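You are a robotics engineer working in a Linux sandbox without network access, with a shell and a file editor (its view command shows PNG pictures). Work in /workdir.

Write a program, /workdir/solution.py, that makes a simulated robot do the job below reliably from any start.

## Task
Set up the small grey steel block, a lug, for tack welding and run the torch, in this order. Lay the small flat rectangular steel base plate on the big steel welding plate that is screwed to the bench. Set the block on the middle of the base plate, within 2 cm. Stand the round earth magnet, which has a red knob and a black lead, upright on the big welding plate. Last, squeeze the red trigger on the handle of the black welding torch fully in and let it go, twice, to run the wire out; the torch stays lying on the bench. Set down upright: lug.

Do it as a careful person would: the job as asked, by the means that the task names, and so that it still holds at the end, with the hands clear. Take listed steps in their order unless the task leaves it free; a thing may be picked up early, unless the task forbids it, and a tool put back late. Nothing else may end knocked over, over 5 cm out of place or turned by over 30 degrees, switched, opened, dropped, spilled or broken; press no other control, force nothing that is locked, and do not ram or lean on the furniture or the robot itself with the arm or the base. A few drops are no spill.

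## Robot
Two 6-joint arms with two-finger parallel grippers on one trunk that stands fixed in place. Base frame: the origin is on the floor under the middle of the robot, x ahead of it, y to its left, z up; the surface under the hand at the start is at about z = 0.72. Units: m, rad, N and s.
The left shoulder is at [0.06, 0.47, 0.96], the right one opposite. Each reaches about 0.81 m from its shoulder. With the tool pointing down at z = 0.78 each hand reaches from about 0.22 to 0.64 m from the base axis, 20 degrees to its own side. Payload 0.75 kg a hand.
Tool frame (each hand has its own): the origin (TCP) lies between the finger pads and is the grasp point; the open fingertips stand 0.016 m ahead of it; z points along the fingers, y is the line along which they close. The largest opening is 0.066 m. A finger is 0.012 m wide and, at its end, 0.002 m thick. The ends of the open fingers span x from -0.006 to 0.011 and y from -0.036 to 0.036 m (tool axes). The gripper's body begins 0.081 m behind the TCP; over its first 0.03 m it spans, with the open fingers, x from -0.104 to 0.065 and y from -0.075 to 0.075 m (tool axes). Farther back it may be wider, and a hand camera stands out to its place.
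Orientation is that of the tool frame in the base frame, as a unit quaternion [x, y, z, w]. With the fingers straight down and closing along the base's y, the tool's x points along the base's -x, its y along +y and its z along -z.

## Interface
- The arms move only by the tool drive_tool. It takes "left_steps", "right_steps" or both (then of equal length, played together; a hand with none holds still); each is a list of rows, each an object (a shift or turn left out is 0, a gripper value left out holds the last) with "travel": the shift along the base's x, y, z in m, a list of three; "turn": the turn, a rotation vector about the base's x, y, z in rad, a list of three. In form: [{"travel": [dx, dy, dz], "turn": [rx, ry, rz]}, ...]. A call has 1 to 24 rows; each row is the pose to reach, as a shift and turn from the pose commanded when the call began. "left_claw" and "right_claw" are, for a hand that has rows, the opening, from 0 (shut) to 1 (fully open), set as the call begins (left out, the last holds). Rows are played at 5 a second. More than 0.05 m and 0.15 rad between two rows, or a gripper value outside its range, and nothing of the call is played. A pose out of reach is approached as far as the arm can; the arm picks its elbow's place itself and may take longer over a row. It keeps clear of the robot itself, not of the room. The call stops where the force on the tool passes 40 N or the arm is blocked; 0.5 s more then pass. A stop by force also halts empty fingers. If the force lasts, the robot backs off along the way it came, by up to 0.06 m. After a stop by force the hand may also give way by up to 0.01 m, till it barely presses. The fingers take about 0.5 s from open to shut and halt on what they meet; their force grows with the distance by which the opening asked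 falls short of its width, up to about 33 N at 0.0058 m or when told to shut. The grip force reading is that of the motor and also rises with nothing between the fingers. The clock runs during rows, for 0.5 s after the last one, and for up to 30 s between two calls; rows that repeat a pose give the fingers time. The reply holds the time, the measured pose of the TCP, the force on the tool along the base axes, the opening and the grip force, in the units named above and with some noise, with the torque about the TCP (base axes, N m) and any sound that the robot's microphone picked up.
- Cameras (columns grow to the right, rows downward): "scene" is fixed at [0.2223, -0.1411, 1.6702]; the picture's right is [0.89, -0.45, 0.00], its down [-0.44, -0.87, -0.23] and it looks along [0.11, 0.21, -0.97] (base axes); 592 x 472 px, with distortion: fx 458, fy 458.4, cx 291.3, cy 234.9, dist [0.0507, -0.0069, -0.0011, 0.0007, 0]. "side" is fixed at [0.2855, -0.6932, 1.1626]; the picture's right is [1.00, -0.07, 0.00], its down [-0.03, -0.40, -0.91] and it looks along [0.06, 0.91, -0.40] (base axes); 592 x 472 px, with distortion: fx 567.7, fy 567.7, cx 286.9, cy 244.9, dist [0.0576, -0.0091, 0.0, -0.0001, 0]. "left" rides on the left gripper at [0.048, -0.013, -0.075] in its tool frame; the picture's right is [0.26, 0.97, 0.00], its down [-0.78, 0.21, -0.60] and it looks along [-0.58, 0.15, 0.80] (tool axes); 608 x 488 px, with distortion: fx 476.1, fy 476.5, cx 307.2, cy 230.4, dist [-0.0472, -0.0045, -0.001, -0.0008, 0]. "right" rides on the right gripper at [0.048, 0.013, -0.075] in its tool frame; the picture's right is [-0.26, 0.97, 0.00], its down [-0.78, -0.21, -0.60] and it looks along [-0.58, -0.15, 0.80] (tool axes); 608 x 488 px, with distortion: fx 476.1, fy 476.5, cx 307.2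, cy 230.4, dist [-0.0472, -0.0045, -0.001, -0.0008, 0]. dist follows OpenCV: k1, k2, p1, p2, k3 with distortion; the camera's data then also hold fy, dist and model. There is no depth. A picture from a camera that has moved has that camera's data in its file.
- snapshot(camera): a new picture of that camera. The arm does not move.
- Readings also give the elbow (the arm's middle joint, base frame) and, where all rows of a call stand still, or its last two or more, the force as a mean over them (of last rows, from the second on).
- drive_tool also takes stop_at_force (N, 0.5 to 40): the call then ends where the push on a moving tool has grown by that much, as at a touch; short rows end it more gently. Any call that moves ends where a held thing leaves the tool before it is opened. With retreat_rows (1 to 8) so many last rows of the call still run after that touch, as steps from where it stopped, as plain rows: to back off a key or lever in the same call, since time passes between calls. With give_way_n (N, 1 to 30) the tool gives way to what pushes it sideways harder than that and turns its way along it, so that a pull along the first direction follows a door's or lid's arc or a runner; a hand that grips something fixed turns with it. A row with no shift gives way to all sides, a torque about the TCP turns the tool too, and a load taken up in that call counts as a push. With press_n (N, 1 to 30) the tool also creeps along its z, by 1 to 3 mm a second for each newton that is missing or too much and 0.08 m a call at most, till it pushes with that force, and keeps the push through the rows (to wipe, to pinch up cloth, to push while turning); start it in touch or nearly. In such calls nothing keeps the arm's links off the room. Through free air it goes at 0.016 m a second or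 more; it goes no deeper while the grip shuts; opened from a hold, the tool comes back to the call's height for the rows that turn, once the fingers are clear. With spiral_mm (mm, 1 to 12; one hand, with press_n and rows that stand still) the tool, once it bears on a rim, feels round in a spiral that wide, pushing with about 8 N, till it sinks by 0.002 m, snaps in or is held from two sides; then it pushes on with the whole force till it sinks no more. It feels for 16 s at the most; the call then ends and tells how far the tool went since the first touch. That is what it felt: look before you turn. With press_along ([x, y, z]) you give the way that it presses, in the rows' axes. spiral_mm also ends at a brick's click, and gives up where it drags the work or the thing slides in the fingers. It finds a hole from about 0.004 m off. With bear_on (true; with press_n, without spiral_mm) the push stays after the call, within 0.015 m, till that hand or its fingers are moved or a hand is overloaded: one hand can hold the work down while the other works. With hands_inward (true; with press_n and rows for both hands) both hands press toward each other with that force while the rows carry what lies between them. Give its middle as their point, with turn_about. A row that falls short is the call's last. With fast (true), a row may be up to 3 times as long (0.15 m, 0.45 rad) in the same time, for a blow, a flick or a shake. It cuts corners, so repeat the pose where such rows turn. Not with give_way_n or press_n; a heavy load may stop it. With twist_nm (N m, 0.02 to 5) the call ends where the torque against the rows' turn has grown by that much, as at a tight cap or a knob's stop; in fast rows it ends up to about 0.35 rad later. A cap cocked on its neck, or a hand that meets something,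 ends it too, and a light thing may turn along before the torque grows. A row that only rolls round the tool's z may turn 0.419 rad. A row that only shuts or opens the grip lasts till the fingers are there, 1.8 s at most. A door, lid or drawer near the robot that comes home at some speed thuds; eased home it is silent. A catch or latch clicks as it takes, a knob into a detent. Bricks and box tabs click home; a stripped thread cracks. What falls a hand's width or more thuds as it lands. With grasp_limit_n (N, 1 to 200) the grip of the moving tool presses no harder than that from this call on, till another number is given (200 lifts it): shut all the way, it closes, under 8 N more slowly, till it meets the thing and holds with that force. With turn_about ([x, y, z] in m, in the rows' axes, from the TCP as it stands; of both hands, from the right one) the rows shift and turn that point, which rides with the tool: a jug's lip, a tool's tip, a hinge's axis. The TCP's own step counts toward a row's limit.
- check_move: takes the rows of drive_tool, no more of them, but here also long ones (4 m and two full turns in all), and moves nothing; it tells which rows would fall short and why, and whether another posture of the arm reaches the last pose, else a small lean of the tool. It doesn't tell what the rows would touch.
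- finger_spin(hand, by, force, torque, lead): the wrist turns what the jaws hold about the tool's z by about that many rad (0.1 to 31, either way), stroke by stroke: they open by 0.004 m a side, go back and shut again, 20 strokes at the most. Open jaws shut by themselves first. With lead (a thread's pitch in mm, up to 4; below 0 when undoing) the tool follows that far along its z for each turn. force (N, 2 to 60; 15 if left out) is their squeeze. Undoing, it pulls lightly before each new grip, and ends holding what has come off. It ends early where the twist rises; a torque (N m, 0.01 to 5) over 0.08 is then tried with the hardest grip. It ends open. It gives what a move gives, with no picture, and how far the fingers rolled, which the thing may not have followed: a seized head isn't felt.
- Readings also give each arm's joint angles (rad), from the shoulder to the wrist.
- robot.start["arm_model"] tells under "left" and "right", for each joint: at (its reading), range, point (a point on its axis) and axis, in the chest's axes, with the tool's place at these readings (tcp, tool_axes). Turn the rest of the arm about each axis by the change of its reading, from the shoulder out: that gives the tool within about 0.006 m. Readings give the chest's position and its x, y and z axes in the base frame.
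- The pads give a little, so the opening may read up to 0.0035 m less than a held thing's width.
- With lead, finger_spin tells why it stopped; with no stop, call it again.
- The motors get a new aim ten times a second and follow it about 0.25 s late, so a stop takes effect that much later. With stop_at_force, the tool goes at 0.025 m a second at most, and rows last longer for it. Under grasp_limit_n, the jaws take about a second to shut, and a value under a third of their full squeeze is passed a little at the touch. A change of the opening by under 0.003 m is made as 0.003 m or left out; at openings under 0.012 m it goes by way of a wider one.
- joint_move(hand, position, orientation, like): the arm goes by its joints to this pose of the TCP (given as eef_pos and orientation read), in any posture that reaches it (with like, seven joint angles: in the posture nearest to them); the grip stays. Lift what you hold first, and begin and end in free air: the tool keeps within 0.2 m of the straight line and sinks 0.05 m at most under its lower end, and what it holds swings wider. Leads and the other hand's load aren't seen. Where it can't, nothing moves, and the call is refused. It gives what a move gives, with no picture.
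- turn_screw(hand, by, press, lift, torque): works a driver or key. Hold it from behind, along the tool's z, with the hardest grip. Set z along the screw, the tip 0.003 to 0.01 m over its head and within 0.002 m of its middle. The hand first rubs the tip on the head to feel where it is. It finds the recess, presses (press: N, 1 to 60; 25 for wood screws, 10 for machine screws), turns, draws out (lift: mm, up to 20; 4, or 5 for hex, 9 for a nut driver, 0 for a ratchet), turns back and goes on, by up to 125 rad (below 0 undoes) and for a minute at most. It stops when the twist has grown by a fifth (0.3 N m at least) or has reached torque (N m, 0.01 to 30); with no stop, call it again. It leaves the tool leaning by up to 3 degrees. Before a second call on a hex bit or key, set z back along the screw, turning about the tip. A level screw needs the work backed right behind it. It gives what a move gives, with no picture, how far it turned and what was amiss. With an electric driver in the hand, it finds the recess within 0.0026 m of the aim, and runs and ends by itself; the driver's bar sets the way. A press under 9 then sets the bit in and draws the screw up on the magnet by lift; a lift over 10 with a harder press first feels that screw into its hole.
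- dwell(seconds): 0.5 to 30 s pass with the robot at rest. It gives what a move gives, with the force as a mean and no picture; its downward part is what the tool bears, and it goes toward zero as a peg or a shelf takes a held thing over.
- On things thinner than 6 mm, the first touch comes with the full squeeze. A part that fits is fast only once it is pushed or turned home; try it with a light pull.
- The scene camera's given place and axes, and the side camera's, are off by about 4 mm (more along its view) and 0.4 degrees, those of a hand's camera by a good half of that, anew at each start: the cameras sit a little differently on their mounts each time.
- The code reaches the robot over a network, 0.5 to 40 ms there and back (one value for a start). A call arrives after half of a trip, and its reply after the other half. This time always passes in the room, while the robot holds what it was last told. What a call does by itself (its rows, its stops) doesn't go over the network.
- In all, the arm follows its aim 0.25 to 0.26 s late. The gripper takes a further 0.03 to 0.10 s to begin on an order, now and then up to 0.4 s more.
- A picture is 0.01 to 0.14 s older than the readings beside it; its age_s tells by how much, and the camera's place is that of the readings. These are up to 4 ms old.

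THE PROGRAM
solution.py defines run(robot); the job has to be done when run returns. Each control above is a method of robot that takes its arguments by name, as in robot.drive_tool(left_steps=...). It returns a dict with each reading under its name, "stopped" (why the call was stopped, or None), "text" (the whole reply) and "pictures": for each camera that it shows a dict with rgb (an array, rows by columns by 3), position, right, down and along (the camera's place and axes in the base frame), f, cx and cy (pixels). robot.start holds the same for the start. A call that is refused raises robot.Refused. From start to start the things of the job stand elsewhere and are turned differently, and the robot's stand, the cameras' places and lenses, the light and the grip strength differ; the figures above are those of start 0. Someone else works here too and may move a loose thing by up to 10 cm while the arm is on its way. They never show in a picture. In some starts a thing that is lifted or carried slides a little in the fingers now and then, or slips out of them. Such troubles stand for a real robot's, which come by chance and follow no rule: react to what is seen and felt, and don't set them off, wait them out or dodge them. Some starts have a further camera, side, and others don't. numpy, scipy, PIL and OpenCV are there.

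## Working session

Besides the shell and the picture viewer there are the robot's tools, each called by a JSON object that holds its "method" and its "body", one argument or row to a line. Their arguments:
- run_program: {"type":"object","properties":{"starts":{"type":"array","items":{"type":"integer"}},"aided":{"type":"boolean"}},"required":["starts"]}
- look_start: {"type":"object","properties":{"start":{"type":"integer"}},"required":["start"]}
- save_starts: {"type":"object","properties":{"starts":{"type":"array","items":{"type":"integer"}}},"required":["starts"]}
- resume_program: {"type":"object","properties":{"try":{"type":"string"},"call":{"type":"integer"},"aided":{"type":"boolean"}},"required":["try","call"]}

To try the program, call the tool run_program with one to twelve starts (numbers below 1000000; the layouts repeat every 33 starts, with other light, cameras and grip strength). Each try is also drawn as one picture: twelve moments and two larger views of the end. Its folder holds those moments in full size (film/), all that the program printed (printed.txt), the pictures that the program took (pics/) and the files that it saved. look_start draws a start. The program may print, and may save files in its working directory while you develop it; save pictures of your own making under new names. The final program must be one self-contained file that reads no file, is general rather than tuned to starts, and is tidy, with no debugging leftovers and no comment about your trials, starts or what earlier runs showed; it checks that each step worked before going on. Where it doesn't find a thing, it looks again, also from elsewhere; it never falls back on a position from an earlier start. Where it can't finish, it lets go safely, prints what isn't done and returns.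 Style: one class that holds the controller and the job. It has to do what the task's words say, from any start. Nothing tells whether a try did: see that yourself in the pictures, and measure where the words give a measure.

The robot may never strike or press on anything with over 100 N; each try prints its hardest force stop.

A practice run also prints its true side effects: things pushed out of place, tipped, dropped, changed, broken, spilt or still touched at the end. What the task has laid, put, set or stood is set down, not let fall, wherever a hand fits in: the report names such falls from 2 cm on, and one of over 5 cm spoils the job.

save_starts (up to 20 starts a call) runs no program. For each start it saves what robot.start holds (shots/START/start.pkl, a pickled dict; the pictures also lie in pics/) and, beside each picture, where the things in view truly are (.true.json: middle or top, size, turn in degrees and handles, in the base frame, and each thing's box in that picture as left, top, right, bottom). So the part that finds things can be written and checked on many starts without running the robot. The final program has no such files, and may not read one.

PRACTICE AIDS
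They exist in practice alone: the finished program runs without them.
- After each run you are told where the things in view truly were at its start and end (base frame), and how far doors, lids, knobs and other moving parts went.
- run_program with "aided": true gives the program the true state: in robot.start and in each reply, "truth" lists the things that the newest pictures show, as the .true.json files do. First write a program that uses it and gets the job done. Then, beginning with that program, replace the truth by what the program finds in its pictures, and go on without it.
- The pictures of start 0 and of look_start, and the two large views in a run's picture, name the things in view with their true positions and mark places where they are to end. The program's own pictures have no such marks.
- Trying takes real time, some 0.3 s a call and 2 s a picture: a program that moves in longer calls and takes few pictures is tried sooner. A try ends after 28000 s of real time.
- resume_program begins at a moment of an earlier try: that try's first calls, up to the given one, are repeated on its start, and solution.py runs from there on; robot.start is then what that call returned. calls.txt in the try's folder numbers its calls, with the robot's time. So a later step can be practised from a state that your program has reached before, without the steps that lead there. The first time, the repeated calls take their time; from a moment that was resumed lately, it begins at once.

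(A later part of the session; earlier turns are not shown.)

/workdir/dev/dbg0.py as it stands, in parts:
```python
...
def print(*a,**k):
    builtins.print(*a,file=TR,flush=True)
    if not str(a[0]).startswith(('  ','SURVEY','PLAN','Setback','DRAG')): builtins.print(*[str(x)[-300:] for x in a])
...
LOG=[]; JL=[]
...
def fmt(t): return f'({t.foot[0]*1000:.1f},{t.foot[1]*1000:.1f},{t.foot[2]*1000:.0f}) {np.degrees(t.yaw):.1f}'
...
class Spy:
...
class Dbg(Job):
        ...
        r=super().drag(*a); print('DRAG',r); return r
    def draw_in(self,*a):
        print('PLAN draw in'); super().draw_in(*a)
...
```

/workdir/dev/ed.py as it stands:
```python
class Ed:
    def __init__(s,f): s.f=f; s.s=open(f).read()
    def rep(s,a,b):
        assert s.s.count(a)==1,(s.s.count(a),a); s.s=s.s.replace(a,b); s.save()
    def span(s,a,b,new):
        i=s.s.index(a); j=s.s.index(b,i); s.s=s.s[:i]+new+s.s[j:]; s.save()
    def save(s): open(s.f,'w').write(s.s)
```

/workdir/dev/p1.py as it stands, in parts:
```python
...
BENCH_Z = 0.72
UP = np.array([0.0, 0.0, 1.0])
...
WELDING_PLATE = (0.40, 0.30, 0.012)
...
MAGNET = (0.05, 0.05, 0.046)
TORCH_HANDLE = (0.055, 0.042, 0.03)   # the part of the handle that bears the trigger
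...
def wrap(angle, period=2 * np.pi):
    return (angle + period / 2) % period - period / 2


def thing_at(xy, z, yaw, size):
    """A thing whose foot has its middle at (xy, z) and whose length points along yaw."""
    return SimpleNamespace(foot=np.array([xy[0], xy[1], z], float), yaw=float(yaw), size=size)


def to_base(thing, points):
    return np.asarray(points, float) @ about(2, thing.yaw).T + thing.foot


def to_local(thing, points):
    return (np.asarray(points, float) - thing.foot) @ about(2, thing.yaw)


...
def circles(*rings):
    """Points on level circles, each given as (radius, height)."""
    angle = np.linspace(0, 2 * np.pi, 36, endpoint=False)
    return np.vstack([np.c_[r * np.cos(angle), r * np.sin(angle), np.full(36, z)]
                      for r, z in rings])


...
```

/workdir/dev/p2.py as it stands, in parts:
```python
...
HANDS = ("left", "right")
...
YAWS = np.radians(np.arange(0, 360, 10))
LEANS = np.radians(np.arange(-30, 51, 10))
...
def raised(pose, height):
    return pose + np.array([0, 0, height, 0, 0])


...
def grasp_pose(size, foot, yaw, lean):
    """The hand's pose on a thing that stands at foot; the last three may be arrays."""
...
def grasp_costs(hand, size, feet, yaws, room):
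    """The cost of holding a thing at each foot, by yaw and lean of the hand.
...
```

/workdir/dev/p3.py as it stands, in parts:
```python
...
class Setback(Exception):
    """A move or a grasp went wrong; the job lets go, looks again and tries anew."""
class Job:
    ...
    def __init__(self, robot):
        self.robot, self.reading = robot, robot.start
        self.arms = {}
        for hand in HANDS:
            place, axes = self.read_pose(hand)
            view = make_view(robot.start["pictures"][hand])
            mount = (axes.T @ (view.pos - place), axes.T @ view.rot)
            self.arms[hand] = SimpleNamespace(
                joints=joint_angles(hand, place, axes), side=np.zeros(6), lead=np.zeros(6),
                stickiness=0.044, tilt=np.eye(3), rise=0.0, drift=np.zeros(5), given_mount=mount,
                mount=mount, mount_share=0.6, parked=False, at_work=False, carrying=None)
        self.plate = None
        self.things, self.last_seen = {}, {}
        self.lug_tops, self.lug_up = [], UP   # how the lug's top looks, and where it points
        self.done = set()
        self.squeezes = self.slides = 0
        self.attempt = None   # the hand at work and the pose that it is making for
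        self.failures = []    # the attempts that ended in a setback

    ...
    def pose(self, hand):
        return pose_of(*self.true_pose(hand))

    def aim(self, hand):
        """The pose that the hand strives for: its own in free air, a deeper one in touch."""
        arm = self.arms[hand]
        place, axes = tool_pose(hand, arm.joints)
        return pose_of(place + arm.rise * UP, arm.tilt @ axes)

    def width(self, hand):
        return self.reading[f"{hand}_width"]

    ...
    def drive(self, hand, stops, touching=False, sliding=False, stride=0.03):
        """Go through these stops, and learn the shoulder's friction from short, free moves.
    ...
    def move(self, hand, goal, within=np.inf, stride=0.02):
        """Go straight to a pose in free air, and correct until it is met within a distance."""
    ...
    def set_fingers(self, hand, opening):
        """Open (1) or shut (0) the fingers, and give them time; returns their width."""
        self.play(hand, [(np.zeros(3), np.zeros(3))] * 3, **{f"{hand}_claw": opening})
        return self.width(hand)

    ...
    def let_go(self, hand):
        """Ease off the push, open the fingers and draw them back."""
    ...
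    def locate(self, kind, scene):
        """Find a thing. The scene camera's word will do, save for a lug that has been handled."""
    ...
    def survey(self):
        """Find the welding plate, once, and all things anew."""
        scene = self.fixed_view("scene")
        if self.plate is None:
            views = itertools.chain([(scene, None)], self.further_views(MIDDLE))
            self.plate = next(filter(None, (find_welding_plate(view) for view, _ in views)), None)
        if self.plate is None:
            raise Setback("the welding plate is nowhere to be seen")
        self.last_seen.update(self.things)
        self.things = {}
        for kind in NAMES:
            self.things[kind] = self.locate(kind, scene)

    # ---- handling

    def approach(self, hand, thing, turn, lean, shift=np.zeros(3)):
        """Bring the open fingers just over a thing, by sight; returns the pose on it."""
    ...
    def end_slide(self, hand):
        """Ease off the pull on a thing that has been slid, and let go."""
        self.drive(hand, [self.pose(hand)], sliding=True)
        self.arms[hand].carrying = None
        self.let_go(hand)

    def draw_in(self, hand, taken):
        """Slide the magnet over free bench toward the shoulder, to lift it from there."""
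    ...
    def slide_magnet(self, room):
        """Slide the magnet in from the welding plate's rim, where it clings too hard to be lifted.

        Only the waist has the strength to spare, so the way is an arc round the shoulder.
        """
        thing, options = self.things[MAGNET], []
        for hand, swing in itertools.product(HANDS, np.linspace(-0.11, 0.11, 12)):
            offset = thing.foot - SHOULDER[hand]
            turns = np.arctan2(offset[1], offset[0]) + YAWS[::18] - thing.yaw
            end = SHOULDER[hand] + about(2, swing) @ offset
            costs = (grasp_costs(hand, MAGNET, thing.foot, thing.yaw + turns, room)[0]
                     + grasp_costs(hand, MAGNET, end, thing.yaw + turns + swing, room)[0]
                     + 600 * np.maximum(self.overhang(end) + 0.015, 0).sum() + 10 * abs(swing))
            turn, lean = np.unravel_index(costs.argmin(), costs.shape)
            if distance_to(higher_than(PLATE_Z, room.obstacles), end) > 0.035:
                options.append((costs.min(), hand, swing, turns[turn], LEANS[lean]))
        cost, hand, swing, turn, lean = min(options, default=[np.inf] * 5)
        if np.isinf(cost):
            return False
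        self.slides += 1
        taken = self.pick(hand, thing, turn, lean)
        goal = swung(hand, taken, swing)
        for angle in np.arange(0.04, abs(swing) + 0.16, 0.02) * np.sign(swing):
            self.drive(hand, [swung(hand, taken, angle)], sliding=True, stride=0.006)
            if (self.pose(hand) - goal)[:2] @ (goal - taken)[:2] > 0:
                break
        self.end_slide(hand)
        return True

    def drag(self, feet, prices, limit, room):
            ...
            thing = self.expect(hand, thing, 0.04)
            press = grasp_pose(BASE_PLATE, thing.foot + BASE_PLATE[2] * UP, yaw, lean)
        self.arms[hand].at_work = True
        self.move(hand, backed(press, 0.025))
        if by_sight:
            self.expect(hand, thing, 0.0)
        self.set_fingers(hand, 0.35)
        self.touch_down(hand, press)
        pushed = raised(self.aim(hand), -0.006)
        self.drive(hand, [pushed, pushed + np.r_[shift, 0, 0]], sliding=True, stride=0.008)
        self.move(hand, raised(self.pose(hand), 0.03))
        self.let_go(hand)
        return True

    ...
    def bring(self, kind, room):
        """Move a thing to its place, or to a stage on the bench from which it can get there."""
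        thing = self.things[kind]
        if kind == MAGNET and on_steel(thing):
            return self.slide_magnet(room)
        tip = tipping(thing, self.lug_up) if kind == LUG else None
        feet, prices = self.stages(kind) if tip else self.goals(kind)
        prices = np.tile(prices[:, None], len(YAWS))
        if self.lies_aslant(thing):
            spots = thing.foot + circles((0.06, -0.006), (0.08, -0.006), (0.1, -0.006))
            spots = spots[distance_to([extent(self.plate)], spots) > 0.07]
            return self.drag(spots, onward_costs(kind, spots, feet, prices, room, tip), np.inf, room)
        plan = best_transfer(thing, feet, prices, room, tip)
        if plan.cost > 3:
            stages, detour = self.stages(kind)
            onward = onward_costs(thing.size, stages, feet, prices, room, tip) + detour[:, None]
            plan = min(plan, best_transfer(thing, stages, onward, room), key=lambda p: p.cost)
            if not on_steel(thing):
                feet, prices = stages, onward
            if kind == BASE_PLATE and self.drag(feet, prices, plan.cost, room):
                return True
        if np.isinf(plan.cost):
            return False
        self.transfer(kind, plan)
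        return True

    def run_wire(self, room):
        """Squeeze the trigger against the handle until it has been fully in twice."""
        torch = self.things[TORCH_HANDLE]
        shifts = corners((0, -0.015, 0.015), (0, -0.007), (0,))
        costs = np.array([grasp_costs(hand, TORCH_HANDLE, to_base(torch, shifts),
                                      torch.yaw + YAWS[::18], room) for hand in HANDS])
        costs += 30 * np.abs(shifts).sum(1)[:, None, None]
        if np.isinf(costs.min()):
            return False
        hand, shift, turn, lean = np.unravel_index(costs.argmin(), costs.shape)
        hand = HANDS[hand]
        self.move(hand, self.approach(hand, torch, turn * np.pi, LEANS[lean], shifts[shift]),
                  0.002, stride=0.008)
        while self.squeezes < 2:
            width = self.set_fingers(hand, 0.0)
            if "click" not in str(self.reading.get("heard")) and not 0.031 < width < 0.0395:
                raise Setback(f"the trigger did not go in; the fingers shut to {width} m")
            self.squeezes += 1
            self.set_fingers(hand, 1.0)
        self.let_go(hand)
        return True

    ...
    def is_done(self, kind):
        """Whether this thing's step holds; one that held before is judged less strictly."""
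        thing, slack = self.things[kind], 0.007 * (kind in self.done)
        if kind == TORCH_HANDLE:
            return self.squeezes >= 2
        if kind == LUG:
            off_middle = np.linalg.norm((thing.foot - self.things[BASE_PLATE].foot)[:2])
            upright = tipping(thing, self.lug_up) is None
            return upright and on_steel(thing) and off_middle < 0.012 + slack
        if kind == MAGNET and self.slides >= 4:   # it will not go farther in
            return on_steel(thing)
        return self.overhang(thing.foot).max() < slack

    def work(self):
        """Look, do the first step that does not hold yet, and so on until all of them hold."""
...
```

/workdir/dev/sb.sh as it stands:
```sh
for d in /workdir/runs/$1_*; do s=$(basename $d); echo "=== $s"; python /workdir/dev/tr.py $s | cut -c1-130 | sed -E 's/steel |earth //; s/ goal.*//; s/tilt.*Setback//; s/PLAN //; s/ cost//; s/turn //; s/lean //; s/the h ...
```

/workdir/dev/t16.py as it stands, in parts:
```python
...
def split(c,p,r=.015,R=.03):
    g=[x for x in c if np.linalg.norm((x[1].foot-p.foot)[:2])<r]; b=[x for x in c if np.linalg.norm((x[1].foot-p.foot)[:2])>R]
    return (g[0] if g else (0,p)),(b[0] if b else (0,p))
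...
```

```bash
cd /workdir/dev; cat > e54.py <<'E'
from ed import Ed
e=Ed('p3.py')
e.rep('''        pushed = raised(self.aim(hand), -0.006)
        self.drive(hand, [pushed, pushed''','''        pushed = self.aim(hand)
        pushed[2] = self.pose(hand)[2] - 0.012
        self.drive(hand, [pushed, pushed''')
e.rep('''circles((0.06, -0.006), (0.08, -0.006), (0.1, -0.006))''','''circles((0.07, 0), (0.1, 0)) - WELDING_PLATE[2] * UP''')
E
python e54.py; sed -n '/def drag/,/return True/p' p3.py | tail -22; cat t44.py; bash sb.sh 034 | grep -A3 -E "start(80|68|82|86|97)"
```

```text
            return False
        hand, yaw, lean = np.unravel_index(costs.argmin(), costs.shape)
        hand, yaw, lean = HANDS[hand], YAWS[yaw], LEANS[lean]
        press = grasp_pose(BASE_PLATE, ends[0], yaw, lean)
        self.attempt = hand, press
        self.travel(hand, backed(press, 0.075, 0.02))
        by_sight = not self.lies_aslant(thing)
        if by_sight:
            thing = self.expect(hand, thing, 0.04)
            press = grasp_pose(BASE_PLATE, thing.foot + BASE_PLATE[2] * UP, yaw, lean)
        self.arms[hand].at_work = True
        self.move(hand, backed(press, 0.025))
        if by_sight:
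            self.expect(hand, thing, 0.0)
        self.set_fingers(hand, 0.35)
        self.touch_down(hand, press)
        pushed = self.aim(hand)
        pushed[2] = self.pose(hand)[2] - 0.012
        self.drive(hand, [pushed, pushed + np.r_[shift, 0, 0]], sliding=True, stride=0.008)
        self.move(hand, raised(self.pose(hand), 0.03))
        self.let_go(hand)
        return True
"""offline: magnet plans per layout"""
from t40 import *
import t40
if len(sys.argv)>1: t40.SWEEP=float(sys.argv[1])
def one(i):
    s,T=start(i); J=Job(SimpleNamespace(start=s)); y=np.radians(T['welding plate']['yaw']); J.plate=thing_at(np.array(T['welding plate']['top'])+about(2,y)@[.01,.01,0],BENCH_Z,y,WELDING_PLATE)
    for k in NAMES: J.things[k]=truth(T,k)
    out=f'{i:2d}'
    def tr(kind,plan):
        nonlocal out
        if kind==MAGNET:
            out+=f' | {plan.hand[0]} {plan.cost:.1f} L{np.degrees(plan.lean):.0f} e{el(plan.hand,J.things[kind],plan):.2f},{el(plan.hand,plan.goal,plan):.2f}'+('' if on_steel(plan.goal) else f' *{-to_local(J.things[TORCH_HANDLE],plan.goal.foot)[1]*100:.0f} {plan.goal.foot[:2].round(2)}')
        J.things[kind]=plan.goal
    def dr(stages,onward,limit,room=None):
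        if room and np.isfinite(limit): return False
        th=J.things[BASE_PLATE]; turn=round(th.yaw/YAWS[1])%36
        th.foot=stages[(np.minimum(onward[:,turn],20)+30*np.linalg.norm(stages-th.foot,axis=1)).argmin()].copy(); return True
    J.transfer=tr; J.drag=dr
    for k in (BASE_PLATE,LUG,MAGNET):
        for _ in range(4):
            if J.is_done(k): break
            try: J.do_step(k)
            except Setback as e: out+=f' | {e}'; break
    return out
if __name__=='__main__':
    with Pool(2) as p: print('\n'.join(p.map(one,list(map(int,sys.argv[2:])) or range(33))))
=== 034_start68
base plate left 1.1 0 -10; 
    17 l 277,17,733 68,-10 d1,2,5 F-9,19,16 e1.32 w66 T !! row 1 the force on the t
base plate left 1.2 180 10; 
--
=== 034_start80
base plate left 2.5 0 -10; lug left 0.1 180 0; magnet right 14.9 10 50; magnet left 0.3 100 -10; 
=== 034_start81
base plate left 2.2 0 0; lug left 0.2 0 10; magnet left 6.7 300 50; draw in; magnet left 2.8 340 40; 
=== 034_start82
base plate left 0.8 0 -10; 
    12 l 286,62,733 94,-10 d-1,1,4 F-9,18,14 e1.54 w66 T !! row 1 the force on the t
base plate left 0.9 180 10; lug left 0.6 180 10; 
--
=== 034_start86
base plate left 0.7 0 10; lug left 0.7 180 -10; magnet right 14.1 10 50; magnet left 0.7 330 20; 
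=== 034_start97
base plate left 0.2 180 0; lug left 0.1 180 0; 
    55 l 543,342,800 200,0 d-204,-153,2 F3,0,0 e1.71 w0 !! row 1 the held thing lef
lug left 3.4 270 -30; lug left 0.2 180 0; magnet right 11.3 10 40; magnet left 0.5 160 -20; DRAG False; 
```

```bash
cd /workdir/dev; cat t40.py | head -20; timeout 500 python t44.py 50 14 2 16 20 31 8 13 3; grep -E "magnet|torch" /workdir/runs/034_start80/trace.txt | cut -c1-120 | head -24
```

```text
"""offline: survey + plans on saved starts, with a fake robot"""
import sys,time
from multiprocessing import Pool
from common import start,STARTS
exec(''.join(open(f).read() for f in ('p1.py','p1b.py','p2.py','p3.py')))
cv2.setNumThreads(1)
TN={TORCH_HANDLE:'torch trigger',MAGNET:'earth magnet',BASE_PLATE:'steel base plate',LUG:'steel lug'}
def truth(T,kind):
    t=T[TN[kind]]; c=np.array(t['centre'])
    if kind==TORCH_HANDLE:
        y=np.arctan2(t['axis'][1],t['axis'][0])-np.pi/2
        return thing_at(c+about(2,y)@[0,.016,0],BENCH_Z,y,kind)
    return thing_at(c,t['foot_top_z'][0],np.radians(t['yaw']),kind)
def el(h,t,plan):
    p=grasp_pose(t.size,t.foot,t.yaw+plan.turn,plan.lean); return joint_angles(h,p[:3],tool_axes(p))[2]
def one(i):
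    s,T=start(i); J=Job(SimpleNamespace(start=s)); v=make_view(s['pictures']['scene']); t0=time.time()
    hide(v,corners(*PLATFORM),2)
    for h in HANDS:
        p=np.array(s[h+'_eef_pos']); e=np.array(s[h+'_elbow']); ax=Rotation.from_quat(s[h+'_orientation']).as_matrix(); w=p-ax[:,2]*.2
14 | r 15.0 L50 e0.79,1.08 *11 [0.4  0.07] | l 0.2 L10 e1.24,1.21
 2 | r 14.6 L50 e0.83,1.02 *10 [0.46 0.04] | l 1.0 L-30 e1.15,1.17
16 | r 12.3 L40 e0.98,1.09 *13 [0.43 0.04] | l 0.7 L20 e1.19,1.18
20 | r 14.2 L50 e0.90,1.02 *10 [0.46 0.04] | l 1.0 L-30 e1.15,1.17
31 | r 10.8 L40 e0.95,1.09 *11 [0.4  0.04] | l 0.4 L20 e1.24,1.23
 8 | r 5.0 L50 e1.01,1.02
13 | l 3.6 L50 e0.93,1.56
 3 | l 2.7 L50 e1.03,1.50
SURVEY #6 torch trigger  (520.0,-158.7,720) 269.8 1.16/-1.40 (484.0,-158.6,720) 89.8
SURVEY #6 earth magnet  (603.0,-48.9,720) 0.0 1.08/0.00 []
SURVEY #44 torch trigger  (519.6,-158.3,720) 269.4 1.16/-1.44 (483.6,-158.0,720) 89.4
SURVEY #44 earth magnet  (603.0,-48.9,720) 0.0 1.09/0.00 []
SURVEY #77 torch trigger  (519.8,-159.3,720) 269.8 1.17/-1.44 (483.8,-159.1,720) 89.8
SURVEY #77 earth magnet  (603.0,-48.9,720) 0.0 1.08/0.00 []
PLAN earth magnet right cost 14.9 turn 10 lean 50 goal (400.0,70.0,720) 20.0
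SURVEY #121 torch trigger  (442.5,-158.7,720) 283.9 1.14/-1.38 (407.6,-167.4,720) 103.9
SURVEY #121 earth magnet  (408.3,69.0,720) 0.0 0.96/0.00 []
PLAN earth magnet left cost 0.3 turn 100 lean -10 goal (514.9,191.1,732) 10.0
SURVEY #156 torch trigger  (443.2,-158.6,720) 283.9 1.14/-1.07 (515.8,199.6,732) 64.4
SURVEY #156 earth magnet  (524.2,194.6,732) 0.0 0.84/0.00 []
SURVEY #179 torch trigger  (440.0,-158.5,720) 281.8 1.15/-0.69 (566.1,172.1,732) 239.5
SURVEY #179 earth magnet  (524.3,194.8,732) 0.0 0.81/0.00 []
```

```bash
cd /workdir/dev; sed -e "s/^def one(i):/import t40\nst0=Job.stages\ndef st(self,kind):\n    s,c=st0(self,kind)\n    if kind==MAGNET: c=c+t40.SWEEP*np.maximum(-to_local(self.things[TORCH_HANDLE],s)[:,1]-.07,0)\n    return s,c\nJob.stages=st\ndef one(i):/" t44.py > t54.py; for w in 40 100 300; do echo $w; timeout 180 python t54.py $w 14 2 16 20 31; done
```

```text
40
14 | r 16.6 L50 e0.79,1.68 *8 [ 0.43 -0.11] | l 4.3 L50 e0.88,1.41
 2 | r 15.8 L50 e0.83,1.02 *10 [0.46 0.04] | l 1.0 L-30 e1.15,1.17
16 | r 13.5 L40 e0.98,0.99 *10 [0.46 0.04] | l 1.0 L-30 e1.15,1.17
20 | r 15.4 L50 e0.90,1.02 *10 [0.46 0.04] | l 1.0 L-30 e1.15,1.17
31 | r 12.4 L40 e0.95,1.09 *11 [0.4  0.04] | l 0.4 L20 e1.24,1.23
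100
14 | r 17.2 L50 e0.79,1.68 *8 [ 0.43 -0.11] | l 4.3 L50 e0.88,1.41
 2 | r 17.6 L50 e0.83,1.02 *10 [0.46 0.04] | l 1.0 L-30 e1.15,1.17
16 | r 15.3 L40 e0.98,0.99 *10 [0.46 0.04] | l 1.0 L-30 e1.15,1.17
20 | r 17.2 L50 e0.90,1.02 *10 [0.46 0.04] | l 1.0 L-30 e1.15,1.17
31 | r 14.8 L40 e0.95,1.09 *11 [0.4  0.04] | l 0.4 L20 e1.24,1.23
300
14 | r 18.0 L50 e0.79,0.76 *-7 [0.58 0.01] | l 5.0 L50 e0.82,1.41
 2 | r 23.6 L50 e0.83,1.02 *10 [0.46 0.04] | l 1.0 L-30 e1.15,1.17
16 | r 21.3 L40 e0.98,0.99 *10 [0.46 0.04] | l 1.0 L-30 e1.15,1.17
20 | r 23.2 L50 e0.90,1.02 *10 [0.46 0.04] | l 1.0 L-30 e1.15,1.17
31 | r 15.5 L50 e1.16,0.86 *-7 [ 0.58 -0.02] | l 7.1 L50 e0.69,1.37
```

```bash
cd /workdir/dev; cat > e55.py <<'E'
from ed import Ed
e=Ed('p3.py')
e.rep('''        self.plate = None
''','''        self.plate = self.torch_home = None
''')
e.rep('''            self.things[kind] = self.locate(kind, scene)
''','''            self.things[kind] = self.locate(kind, scene)
        self.torch_home = self.torch_home or self.things[TORCH_HANDLE]
''')
e.rep('''    def run_wire(self, room):
        """Squeeze the trigger against the handle until it has been fully in twice."""
        torch = self.things[TORCH_HANDLE]
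''','''    def push_torch_back(self, room):
        """If the earth lead has swept the torch along, push it back by its side with no trigger."""
        torch = self.things[TORCH_HANDLE]
        swept = -to_local(torch, self.torch_home.foot)[1]
        if swept < 0.04 or self.pushes >= 2:
            return False
        ends = to_base(torch, [[0, 0, 0], [0, -swept, 0]])
        costs = np.array([grasp_costs(hand, TORCH_HANDLE, ends, torch.yaw + YAWS[::18], room).sum(0)
                          for hand in HANDS])
        if np.isinf(costs.min()):
            return False
        hand, turn, lean = np.unravel_index(costs.argmin(), costs.shape)
        hand, way = HANDS[hand], np.r_[ends[1] - ends[0], 0, 0] / swept
        self.pushes += 1
        grasp = self.approach(hand, torch, turn * np.pi, LEANS[lean])
        self.move(hand, grasp, 0.003, stride=0.008)
        self.drive(hand, [grasp + swept * way, grasp + (swept - 0.012) * way], stride=0.008)
        self.let_go(hand)
        return True

    def run_wire(self, room):
        """Squeeze the trigger against the handle until it has been fully in twice."""
        if self.push_torch_back(room):
            return True
        torch = self.things[TORCH_HANDLE]
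''')
e.rep("self.squeezes = self.slides = 0","self.squeezes = self.slides = self.pushes = 0")
e=Ed('dbg0.py')
e.rep("    def draw_in(self,*a):","    def push_torch_back(self,*a):\n        r=super().push_torch_back(*a); print('PLAN push torch',r,fmt(self.things[TORCH_HANDLE]),fmt(self.torch_home)); return r\n    def draw_in(self,*a):")
E
python e55.py; cat p1.py p1b.py p2.py p3.py dbg0.py > ../solution.py; python -c "exec(open('../solution.py').read())"; rm -f trace.txt
```

```text
(no output)
```

{"method": "run_program", "body": {
  "starts": [80,14,113,146]
}}

```text
start 80: the program ran to its end; ended at 788 s after 219 calls; force stops 1, the hardest at 40 N; side effects: none; picture: runs/038_start80/film.png
truly, at the start (base frame, m): steel base plate middle [0.269, -0.064, 0.724], turned 62.0 degrees; welding plate top [0.6, 0.29, 0.732], turned -90.0 degrees; steel lug middle [0.346, 0.179, 0.735], turned -171.0 degrees; steel base plate top top [0.269, -0.064, 0.728], turned 62.0 degrees; earth magnet middle [0.6, -0.049, 0.743], turned -21.0 degrees; torch trigger middle [0.494, -0.156, 0.735], slid to -0.0 (shut 0.0, open 0.005); welding torch middle [0.485, -0.136, 0.735], turned -90.0 degrees; bench grinder start button middle [0.622, -0.199, 0.765], slid to -0.0 (shut 0.0, open 0.005); drive wheel middle [0.7, -0.115, 0.85], turned to 0.0 degrees (shut 0.0, open 360.0); bench grinder stop button middle [0.622, -0.243, 0.765], slid to -0.0 (shut 0.0, open 0.005); earth lead middle [0.603, -0.232, 0.738]
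truly, at the end (base frame, m): steel base plate middle [0.544, 0.363, 0.736], turned 78.0 degrees; welding plate top [0.6, 0.29, 0.732], turned -90.0 degrees; steel lug middle [0.552, 0.355, 0.755], turned -163.0 degrees; steel base plate top top [0.544, 0.363, 0.74], turned 78.0 degrees; earth magnet middle [0.521, 0.205, 0.755], turned 26.0 degrees; torch trigger middle [0.412, -0.16, 0.735], slid to -0.0 (shut 0.0, open 0.005)
truly, parts that move: torch trigger slides from 0 (shut) to 5 (open) mm: -0 at the start, -0 to 5 on the way, -0 at the end; bench grinder start button slides from 0 (shut) to 5 (open) mm: -0 at the start, -0 to -0 on the way, -0 at the end; drive wheel turns from 0 (shut) to 360 (open) degrees: 0 at the start, 0 to 0 on the way, 0 at the end; bench grinder stop button slides from 0 (shut) to 5 (open) mm: -0 at the start, -0 to -0 on the way, -0 at the end; welder power switch turns from 0 (shut) to 90 (open) degrees: 90 at the start, 90 to 90 on the way, 90 at the end
The job is done.
real 827 calls 219 clock 787.8

start 14: the program ran to its end; ended at 925 s after 268 calls; force stops 0; side effects: none; picture: runs/038_start14/film.png
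truly, at the start (base frame, m): steel base plate middle [0.269, -0.064, 0.724], turned 62.0 degrees; welding plate top [0.6, 0.29, 0.732], turned -90.0 degrees; steel lug middle [0.346, 0.179, 0.735], turned -171.0 degrees; steel base plate top top [0.269, -0.064, 0.728], turned 62.0 degrees; earth magnet middle [0.6, -0.049, 0.743], turned -21.0 degrees; torch trigger middle [0.494, -0.156, 0.735], slid to -0.0 (shut 0.0, open 0.005); welding torch middle [0.485, -0.136, 0.735], turned -90.0 degrees; pliers middle [0.602, 0.527, 0.728], turned 5.0 degrees; bench grinder start button middle [0.622, -0.199, 0.765], slid to -0.0 (shut 0.0, open 0.005); earth lead middle [0.603, -0.232, 0.738]; wire brush middle [0.585, 0.615, 0.74], turned 0.0 degrees; bench grinder stop button middle [0.622, -0.243, 0.765], slid to -0.0 (shut 0.0, open 0.005); drive wheel middle [0.7, -0.115, 0.85], turned to 0.0 degrees (shut 0.0, open 360.0)
truly, at the end (base frame, m): steel base plate middle [0.536, 0.366, 0.736], turned 58.0 degrees; welding plate top [0.6, 0.29, 0.732], turned -90.0 degrees; steel lug middle [0.54, 0.36, 0.755], turned -172.0 degrees; steel base plate top top [0.536, 0.366, 0.74], turned 58.0 degrees; earth magnet middle [0.515, 0.163, 0.755], turned 8.0 degrees; torch trigger middle [0.485, -0.155, 0.735], slid to -0.0 (shut 0.0, open 0.005)
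truly, parts that move: torch trigger slides from 0 (shut) to 5 (open) mm: -0 at the start, -0 to 5.1 on the way, -0 at the end; bench grinder start button slides from 0 (shut) to 5 (open) mm: -0 at the start, -0 to -0 on the way, -0 at the end; bench grinder stop button slides from 0 (shut) to 5 (open) mm: -0 at the start, -0 to -0 on the way, -0 at the end; drive wheel turns from 0 (shut) to 360 (open) degrees: 0 at the start, 0 to 0 on the way, 0 at the end; welder power switch turns from 0 (shut) to 90 (open) degrees: 90 at the start, 90 to 90 on the way, 90 at the end; current dial turns from -60 (shut) to 60 (open) degrees: 0 at the start, 0 to 0 on the way, 0 at the end; trigger mode switch turns from 0 (shut) to 90 (open) degrees: 0 at the start, 0 to 0 on the way, 0 at the end
The job is done.
real 985 calls 268 clock 924.8

start 113: the program ran to its end; ended at 728 s after 223 calls; force stops 0; side effects: none; picture: runs/038_start113/film.png
truly, at the start (base frame, m): steel base plate middle [0.269, -0.064, 0.724], turned 62.0 degrees; welding plate top [0.6, 0.29, 0.732], turned -90.0 degrees; steel lug middle [0.346, 0.179, 0.735], turned -171.0 degrees; steel base plate top top [0.269, -0.064, 0.728], turned 62.0 degrees; earth magnet middle [0.6, -0.049, 0.743], turned -21.0 degrees; torch trigger middle [0.494, -0.157, 0.735], slid to -0.0 (shut 0.0, open 0.005); welding torch middle [0.485, -0.136, 0.735], turned -90.0 degrees; bench grinder start button middle [0.622, -0.199, 0.765], slid to -0.0 (shut 0.0, open 0.005); bench grinder stop button middle [0.622, -0.243, 0.765], slid to -0.0 (shut 0.0, open 0.005); drive wheel middle [0.7, -0.115, 0.85], turned to 0.0 degrees (shut 0.0, open 360.0); earth lead middle [0.603,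 -0.232, 0.738]
truly, at the end (base frame, m): steel base plate middle [0.542, 0.353, 0.736], turned 77.0 degrees; welding plate top [0.6, 0.29, 0.732], turned -90.0 degrees; steel lug middle [0.543, 0.35, 0.755], turned -162.0 degrees; steel base plate top top [0.542, 0.353, 0.74], turned 77.0 degrees; earth magnet middle [0.519, 0.154, 0.755], turned 13.0 degrees; torch trigger middle [0.487, -0.157, 0.735], slid to -0.0 (shut 0.0, open 0.005)
truly, parts that move: torch trigger slides from 0 (shut) to 5 (open) mm: -0 at the start, -0 to 5.1 on the way, -0 at the end; bench grinder start button slides from 0 (shut) to 5 (open) mm: -0 at the start, -0 to -0 on the way, -0 at the end; bench grinder stop button slides from 0 (shut) to 5 (open) mm: -0 at the start, -0 to -0 on the way, -0 at the end; drive wheel turns from 0 (shut) to 360 (open) degrees: 0 at the start, 0 to 0 on the way, 0 at the end; bench scale tare button slides from 0 (shut) to 2 (open) mm: -0 at the start, -0 to -0 on the way, -0 at the end; welder power switch turns from 0 (shut) to 90 (open) degrees: 90 at the start, 90 to 90 on the way, 90 at the end; current dial turns from -60 (shut) to 60 (open) degrees: 0 at the start, 0 to 0 on the way, 0 at the end
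The job is done.
real 776 calls 223 clock 727.8

start 146: the program ran to its end; ended at 712 s after 209 calls; force stops 0; side effects: none; picture: runs/038_start146/film.png
truly, at the start (base frame, m): steel base plate middle [0.269, -0.064, 0.724], turned 62.0 degrees; welding plate top [0.6, 0.29, 0.732], turned -90.0 degrees; steel lug middle [0.346, 0.179, 0.735], turned -171.0 degrees; steel base plate top top [0.269, -0.064, 0.728], turned 62.0 degrees; earth magnet middle [0.6, -0.049, 0.743], turned -21.0 degrees; torch trigger middle [0.494, -0.157, 0.735], slid to -0.0 (shut 0.0, open 0.005); welding torch middle [0.485, -0.136, 0.735], turned -90.0 degrees; bench grinder start button middle [0.622, -0.199, 0.765], slid to -0.0 (shut 0.0, open 0.005); drive wheel middle [0.7, -0.115, 0.85], turned to 0.0 degrees (shut 0.0, open 360.0); earth lead middle [0.603, -0.232, 0.738]; bench grinder stop button middle [0.622, -0.243, 0.765], slid to -0.0 (shut 0.0, open 0.005); welder power switch middle [0.579, -0.506, 0.841], turned to 90.0 degrees (shut 0.0, open 90.0)
truly, at the end (base frame, m): steel base plate middle [0.548, 0.355, 0.736], turned 88.0 degrees; welding plate top [0.6, 0.29, 0.732], turned -90.0 degrees; steel lug middle [0.555, 0.347, 0.755], turned -162.0 degrees; steel base plate top top [0.548, 0.355, 0.74], turned 88.0 degrees; earth magnet middle [0.526, 0.161, 0.755], turned 12.0 degrees; torch trigger middle [0.478, -0.158, 0.735], slid to -0.0 (shut 0.0, open 0.005)
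truly, parts that move: torch trigger slides from 0 (shut) to 5 (open) mm: -0 at the start, -0 to 5 on the way, -0 at the end; bench grinder start button slides from 0 (shut) to 5 (open) mm: -0 at the start, -0 to -0 on the way, -0 at the end; drive wheel turns from 0 (shut) to 360 (open) degrees: 0 at the start, 0 to 0 on the way, 0 at the end; bench grinder stop button slides from 0 (shut) to 5 (open) mm: -0 at the start, -0 to -0 on the way, -0 at the end; welder power switch turns from 0 (shut) to 90 (open) degrees: 90 at the start, 90 to 90 on the way, 90 at the end; current dial turns from -60 (shut) to 60 (open) degrees: 0 at the start, 0 to 0 on the way, 0 at the end; trigger mode switch turns from 0 (shut) to 90 (open) degrees: 0 at the start, 0 to 0 on the way, 0 at the end
The job is done.
real 768 calls 209 clock 711.8
```

```bash
cd /workdir/dev; bash sb.sh 038; grep -E "SURVEY.*torch" /workdir/runs/038_start80/trace.txt | cut -c1-70; n=$(grep -n "push torch" /workdir/runs/038_start80/trace.txt | head -1 | cut -d: -f1); python tr.py 038_start80 150 219 | grep -B12 -A3 -E "push torch" | cut -c1-120 | head -50
```

```text
=== 038_start113
base plate left 2.9 0 -20; lug left 0.0 180 0; lug left 0.1 0 10; magnet right 13.7 10 50; magnet left 0.2 350 20; push torch False (512,-163,720) 272.4 (516,-163,720) 269.3; 
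=== 038_start14
base plate left 1.8 0 -10; 
    30 l 539,372,778 70,-10 d-180,-366,-6 F8,-10,0 e0.99 w0 !! row 15 the held thing lef
base plate left 1.3 180 10; lug left 0.0 0 0; magnet right 14.0 10 50; magnet left 0.2 310 10; 
    183 l 404,61,802 -50,10 d2,-0,-3 F1,-1,-1 e1.20 w0 !! row 7 the held thing lef
magnet left 0.5 310 20; push torch False (501,-151,720) 268.4 (510,-150,720) 274.1; 
=== 038_start146
DRAG False; base plate right 2.2 0 0; base plate left 0.6 0 -10; lug left 0.1 180 0; magnet right 14.7 10 50; magnet left 0.2 170 -20; push torch False (520,-164,720) 268.6 (520,-162,720) 270.4; 
=== 038_start80
base plate left 2.5 0 -10; lug left 0.1 180 0; 
    65 l 340,172,800 -168,0 d1,1,-1 F2,-1,-1 e1.65 w0 !! row 8 the held thing lef
lug left 0.1 180 0; magnet right 14.8 10 50; magnet left 0.3 100 -10; push torch False (435,-156,720) 287.6 (520,-158,720) 269.8; 
SURVEY #6 torch trigger  (520.0,-158.7,720) 269.8 1.16/-1.39 (484.0,-1
SURVEY #48 torch trigger  (519.7,-160.4,720) 269.8 1.17/-1.40 (483.7,-
SURVEY #70 torch trigger  (520.0,-158.9,720) 271.0 1.17/-1.42 (484.1,-
SURVEY #104 torch trigger  (520.1,-158.9,720) 271.0 1.17/-1.41 (484.1,
SURVEY #151 torch trigger  (436.1,-157.6,720) 285.9 1.17/-1.36 (401.5,
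SURVEY #189 torch trigger  (435.6,-156.2,720) 287.6 1.14/-0.76 (543.5,
SURVEY #213 torch trigger  (436.4,-157.0,720) 283.7 1.15/-0.70 (543.6,
177 l 513,196,798 110,-10 d-1,-2,-1 F-6,-5,0 e1.17 w38
179 l 513,196,780 110,-10 d0,-2,2 F2,-9,3 e1.18 w38 T
180 l 513,196,775 110,-10 d1,-2,2 F-0,-8,1 e1.18 w38 T
181 l 513,196,770 110,-10 d2,-6,-0 F9,-6,4 e1.14 w39 T
182 l 515,190,772 108,-10 d-0,-0,-2 F-1,-2,-11 e1.16 w39 T
#183 fingers 1.0 w 65.9 grip 0.1 at (515,192,770) 108.9 -10.2
185 l 516,192,831 109,-10 d1,4,-0 F3,-2,-6 e1.15 w66
188 l 0,210,970 -103,0 d-1,-0,-3 F-2,-12,-0 e1.97 w66
192 l 541,405,855 290,0 d-1,2,1 F-5,1,3 e1.23 w66
#193 sight (549,366,732) 75.0 -> (547,358,732) 79.1 share 0.77 tilt [ 0. 0.4 -0. ] rise -4.2
top 0.95 [0. 0. 1.]
#194 sight (555,354,740) 19.8 -> (554,353,740) 19.8 share 0.23 tilt [2.4 2.3 0. ] rise 3.0
PLAN push torch False (435,-156,720) 287.6 (520,-158,720) 269.8
196 l 0,210,970 -103,0 d2,-3,-1 F-1,-12,-0 e1.95 w66
199 r 429,-136,832 288,0 d-0,-2,-0 F-6,-6,3 e1.20 w66
#200 sight (435,-156,720) 287.6 -> (423,-160,720) 284.6 share 0.97 tilt [-0.3 0.9 0. ] rise -1.3
```

```bash
cd /workdir/dev; cat > e56.py <<'E'
from ed import Ed
e=Ed('p3.py')
e.span("    def push_torch_back(self, room):","    def run_wire(self, room):",'''    def slide_torch_back(self, room):
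        """If the earth lead has swept the torch along, slide it back by the rear of its handle."""
        torch, home, rear = self.things[TORCH_HANDLE], self.torch_home, np.array([0.06, 0, 0])
        if np.linalg.norm(torch.foot - home.foot) < 0.04 or self.slides[TORCH_HANDLE] >= 2:
            return False
        costs = np.array([sum(grasp_costs(hand, TORCH_HANDLE, to_base(end, rear),
                                          np.array([end.yaw + np.pi]), room)[0, 0]
                              for end in (torch, home)) for hand in HANDS])
        if np.isinf(costs.min()):
            return False
        hand, lean = np.unravel_index(costs.argmin(), costs.shape)
        hand, lean = HANDS[hand], LEANS[lean]
        start, goal = (grasp_pose(TORCH_HANDLE, to_base(end, rear), end.yaw + np.pi, lean)
                       for end in (torch, home))
        self.slides[TORCH_HANDLE] += 1
        grasp = self.approach(hand, torch, np.pi, lean, rear)
        self.move(hand, grasp, 0.003, stride=0.008)
        if not 0.024 < self.set_fingers(hand, 0.0) < 0.04:
            raise Setback(f"the fingers shut to {self.width(hand)} m")
        self.drive(hand, [grasp + wrap(goal - start)], sliding=True, stride=0.008)
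        self.end_slide(hand)
        return True

''')
e.rep("self.push_torch_back(room)","self.slide_torch_back(room)")
e.rep("        self.squeezes = self.slides = self.pushes = 0\n","        self.squeezes, self.slides = 0, {MAGNET: 0, TORCH_HANDLE: 0}\n")
e.rep("self.slides += 1","self.slides[MAGNET] += 1")
e.rep("self.slides >= 4","self.slides[MAGNET] >= 4")
E
python e56.py; sed -i 's/push_torch_back/slide_torch_back/g' dbg0.py; cat > dbgt.py <<'E'


def run(robot):
    J=Dbg(Spy(robot)); J.torch_home=thing_at((.520,-.1587),BENCH_Z,np.radians(269.8),TORCH_HANDLE)
    try: J.work()
    except Exception: print(traceback.format_exc())
    pickle.dump(LOG,open('log.pkl','wb'))
E
cat p1.py p1b.py p2.py p3.py dbg0.py dbgt.py > ../solution.py; python -c "exec(open('../solution.py').read())"; rm -f trace.txt; sed -n 188,190p ../runs/038_start80/calls.txt
```

```text
188 687.6 s drive_tool
189 687.6 s snapshot
190 700.5 s drive_tool
```

{"method": "resume_program", "body": {
  "try": "038_start80",
  "call": 188
}}

```text
start 80: the program ran to its end; ended at 1162 s after 159 calls; force stops 1, the hardest at 40 N; side effects: none; picture: runs/039_start80/film.png
truly, at the start (base frame, m): steel base plate middle [0.269, -0.064, 0.724], turned 62.0 degrees; welding plate top [0.6, 0.29, 0.732], turned -90.0 degrees; steel lug middle [0.346, 0.179, 0.735], turned -171.0 degrees; steel base plate top top [0.269, -0.064, 0.728], turned 62.0 degrees; earth magnet middle [0.6, -0.049, 0.743], turned -21.0 degrees; torch trigger middle [0.494, -0.156, 0.735], slid to -0.0 (shut 0.0, open 0.005); welding torch middle [0.485, -0.136, 0.735], turned -90.0 degrees; bench grinder start button middle [0.622, -0.199, 0.765], slid to -0.0 (shut 0.0, open 0.005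); drive wheel middle [0.7, -0.115, 0.85], turned to 0.0 degrees (shut 0.0, open 360.0); bench grinder stop button middle [0.622, -0.243, 0.765], slid to -0.0 (shut 0.0, open 0.005); earth lead middle [0.603, -0.232, 0.738]
truly, at the end (base frame, m): steel base plate middle [0.544, 0.363, 0.736], turned 78.0 degrees; welding plate top [0.6, 0.29, 0.732], turned -90.0 degrees; steel lug middle [0.541, 0.361, 0.755], turned -162.0 degrees; steel base plate top top [0.544, 0.363, 0.74], turned 78.0 degrees; earth magnet middle [0.521, 0.205, 0.755], turned 26.0 degrees; torch trigger middle [0.486, -0.157, 0.735], slid to -0.0 (shut 0.0, open 0.005)
truly, parts that move: torch trigger slides from 0 (shut) to 5 (open) mm: -0 at the start, -0 to 5 on the way, -0 at the end; bench grinder start button slides from 0 (shut) to 5 (open) mm: -0 at the start, -0 to -0 on the way, -0 at the end; drive wheel turns from 0 (shut) to 360 (open) degrees: 0 at the start, 0 to 0 on the way, 0 at the end; bench grinder stop button slides from 0 (shut) to 5 (open) mm: -0 at the start, -0 to -0 on the way, -0 at the end; welder power switch turns from 0 (shut) to 90 (open) degrees: 90 at the start, 90 to 90 on the way, 90 at the end; current dial turns from -60 (shut) to 60 (open) degrees: 0 at the start, 0 to 0 on the way, 0 at the end; trigger mode switch turns from 0 (shut) to 90 (open) degrees: 0 at the start, 0 to 0 on the way, 0 at the end
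The job is done.
```

```bash
cd /workdir/dev; bash sb.sh 039; python tr.py 039_start80 0 400 s | grep -E "inspect|PLAN|Setb|fingers 0|top|torch" | cut -c1-125 | head -60; python tr.py 038_start80 100 219 s | grep -E "inspect|sight.*74[0-9]\)" | cut -c1-130
```

```text
=== 039_start80
lug left 0.1 0 10; push torch True (436,-157,720) 286.5 (520,-158,720) 269.8; push torch False (513,-159,720) 268.1 (520,-158,720) 269.8; 
SURVEY #3 torch trigger (436,-156,720) 285.9 1.14/-0.78 (542,193,732) 235.5
SURVEY inspect (514,131,732) 0.0
SURVEY inspect (514,231,732) 0.0
SURVEY inspect (614,131,732) 0.0
SURVEY inspect (614,231,732) 0.0
top 1.0 [0. 0. 1.]
SURVEY inspect (515,331,732) 0.0 ('(562,357,740) 19.1', (0.04, 0.02, 0.03), array([ -5, -13.3]))
PLAN steel lug left cost 0.1 turn 0 lean 10 goal (549,364,740) 20.0
top 1.0 [0. 0. 1.]
top 0.94 [0. 0. 1.]
#88 fingers 0.0 w 19.7 grip 28.1 at (557,354,770) 19.4 9.7
SURVEY #102 torch trigger (436,-157,720) 286.5 1.10/-0.73 (543,194,732) 239.3
top 0.94 [0. 0. 1.]
SURVEY inspect (549,364,740) 20.0 ('(547,362,740) 20.4', (0.04, 0.02, 0.03), array([-1, 2. ]))
#116 fingers 0.0 w 34.0 grip 28.2 at (443,-215,747) 104.7 10.2
PLAN push torch True (436,-157,720) 286.5 (520,-158,720) 269.8
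SURVEY #124 torch trigger (513,-159,720) 268.1 1.15/-0.57 (544,194,732) 244.3
top 0.93 [0. 0. 1.]
SURVEY inspect (547,362,740) 20.4 ('(547,364,740) 20.2', (0.04, 0.02, 0.03), array([-1, 1.5]))
PLAN push torch False (513,-159,720) 268.1 (520,-158,720) 269.8
#140 fingers 0.0 w 37.0 grip 28.3 at (505,-165,743) -92.4 -19.9 click
#142 fingers 0.0 w 37.0 grip 27.6 at (505,-165,743) -92.2 -20.0 click
SURVEY #150 torch trigger (511,-160,720) 266.3 1.16/-0.74 (543,195,732) 244.3
top 0.92 [0. 0. 1.]
SURVEY inspect (547,364,740) 20.2 ('(550,362,740) 20.3', (0.04, 0.02, 0.03), array([-2, 1.8]))
#108 sight (547,355,740) 20.0 -> (555,353,740) 19.0 share 0.62 tilt [2.6 1.5 0. ] rise 3.1
SURVEY inspect (551,362,740) 20.0 ('(559,360,740) 19.0', (0.04, 0.02, 0.03), array([-2, -8.7]))
#156 sight (557,351,740) 19.0 -> (554,353,740) 19.8 share 0.22 tilt [2.3 2.3 0. ] rise 3.1
SURVEY inspect (559,360,740) 19.0 ('(556,362,740) 19.8', (0.04, 0.02, 0.03), array([-4, -7.2]))
#194 sight (555,354,740) 19.8 -> (554,353,740) 19.8 share 0.23 tilt [2.4 2.3 0. ] rise 3.0
SURVEY inspect (556,362,740) 19.8 ('(555,360,740) 19.8', (0.04, 0.02, 0.03), array([-3, -7.5]))
#217 sight (553,355,740) 19.8 -> (556,353,740) 18.6 share 0.22 tilt [2.6 1.2 0. ] rise 2.8
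SURVEY inspect (555,360,740) 19.8 ('(557,359,740) 18.6', (0.04, 0.02, 0.03), array([-3, -8.8]))
```

```bash
cd /workdir/dev; mkdir -p old8; cp p1.py p1b.py p2.py p3.py old8/; cat p1.py p1b.py p2.py p3.py > ../solution.py; cat > lint.py <<'E'
import ast,re,collections
src=open('/workdir/solution.py').read(); t=ast.parse(src)
for i,l in enumerate(src.split('\n'),1):
    if len(l)>100: print('long',i,len(l),l.strip()[:60])
    if l!=l.rstrip(): print('trail',i)
words=collections.Counter(re.findall(r'\w+',src))
for n in ast.walk(t):
    if isinstance(n,(ast.FunctionDef,ast.ClassDef)) and words[n.name]<2: print('unused def',n.name)
    if isinstance(n,ast.FunctionDef):
        st={x.id for x in ast.walk(n) if isinstance(x,ast.Name) and isinstance(x.ctx,ast.Store)}|{a.arg for a in n.args.args}
        ld={x.id for x in ast.walk(n) if isinstance(x,ast.Name) and isinstance(x.ctx,ast.Load)}
        for v in st-ld-{'_'}: print('unused local',n.name,v)
for n in t.body:
    if isinstance(n,ast.Assign):
        for x in ast.walk(n.targets[0]):
            if isinstance(x,ast.Name) and words[x.id]<2: print('unused const',x.id)
print(len(src.split('\n')),'lines'); print(re.findall(r'.*(?:open\(|pickle|start \d|trial|debug|truth).*',src))
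E
python lint.py
```

```text
long 386 101 plate = likeliest(find_rectangles(view, like, 0.6, 0.006, np
long 438 101 """The thing as a hand's camera shows it, with that camera's
long 569 102 polar = np.c_[np.hypot(*offset.T), bearing, stops[:, 2], wra
long 634 101 """The cost of each pose: it rises near a joint's limit or a
long 713 101 """How to tip a lug whose top points along `up`: into which 
long 778 102 for up, down, back in itertools.product(heights, heights, (0
long 1010 101 boxes += [(thing, box) for box in TORCH] if kind == TORCH_HA
long 1113 101 """The likeliest place of a thing in a fixed camera's view, 
long 1429 101 return self.drag(spots, onward_costs(kind, spots, feet, pric
long 1504 101 """Whether this is the base plate, with one end on the weldi
unused def __init__
1542 lines
['        def misses(trial):', '            return ((project(moved_view(view, pivot, trial), points) - goal) * normals).sum(1)']
```

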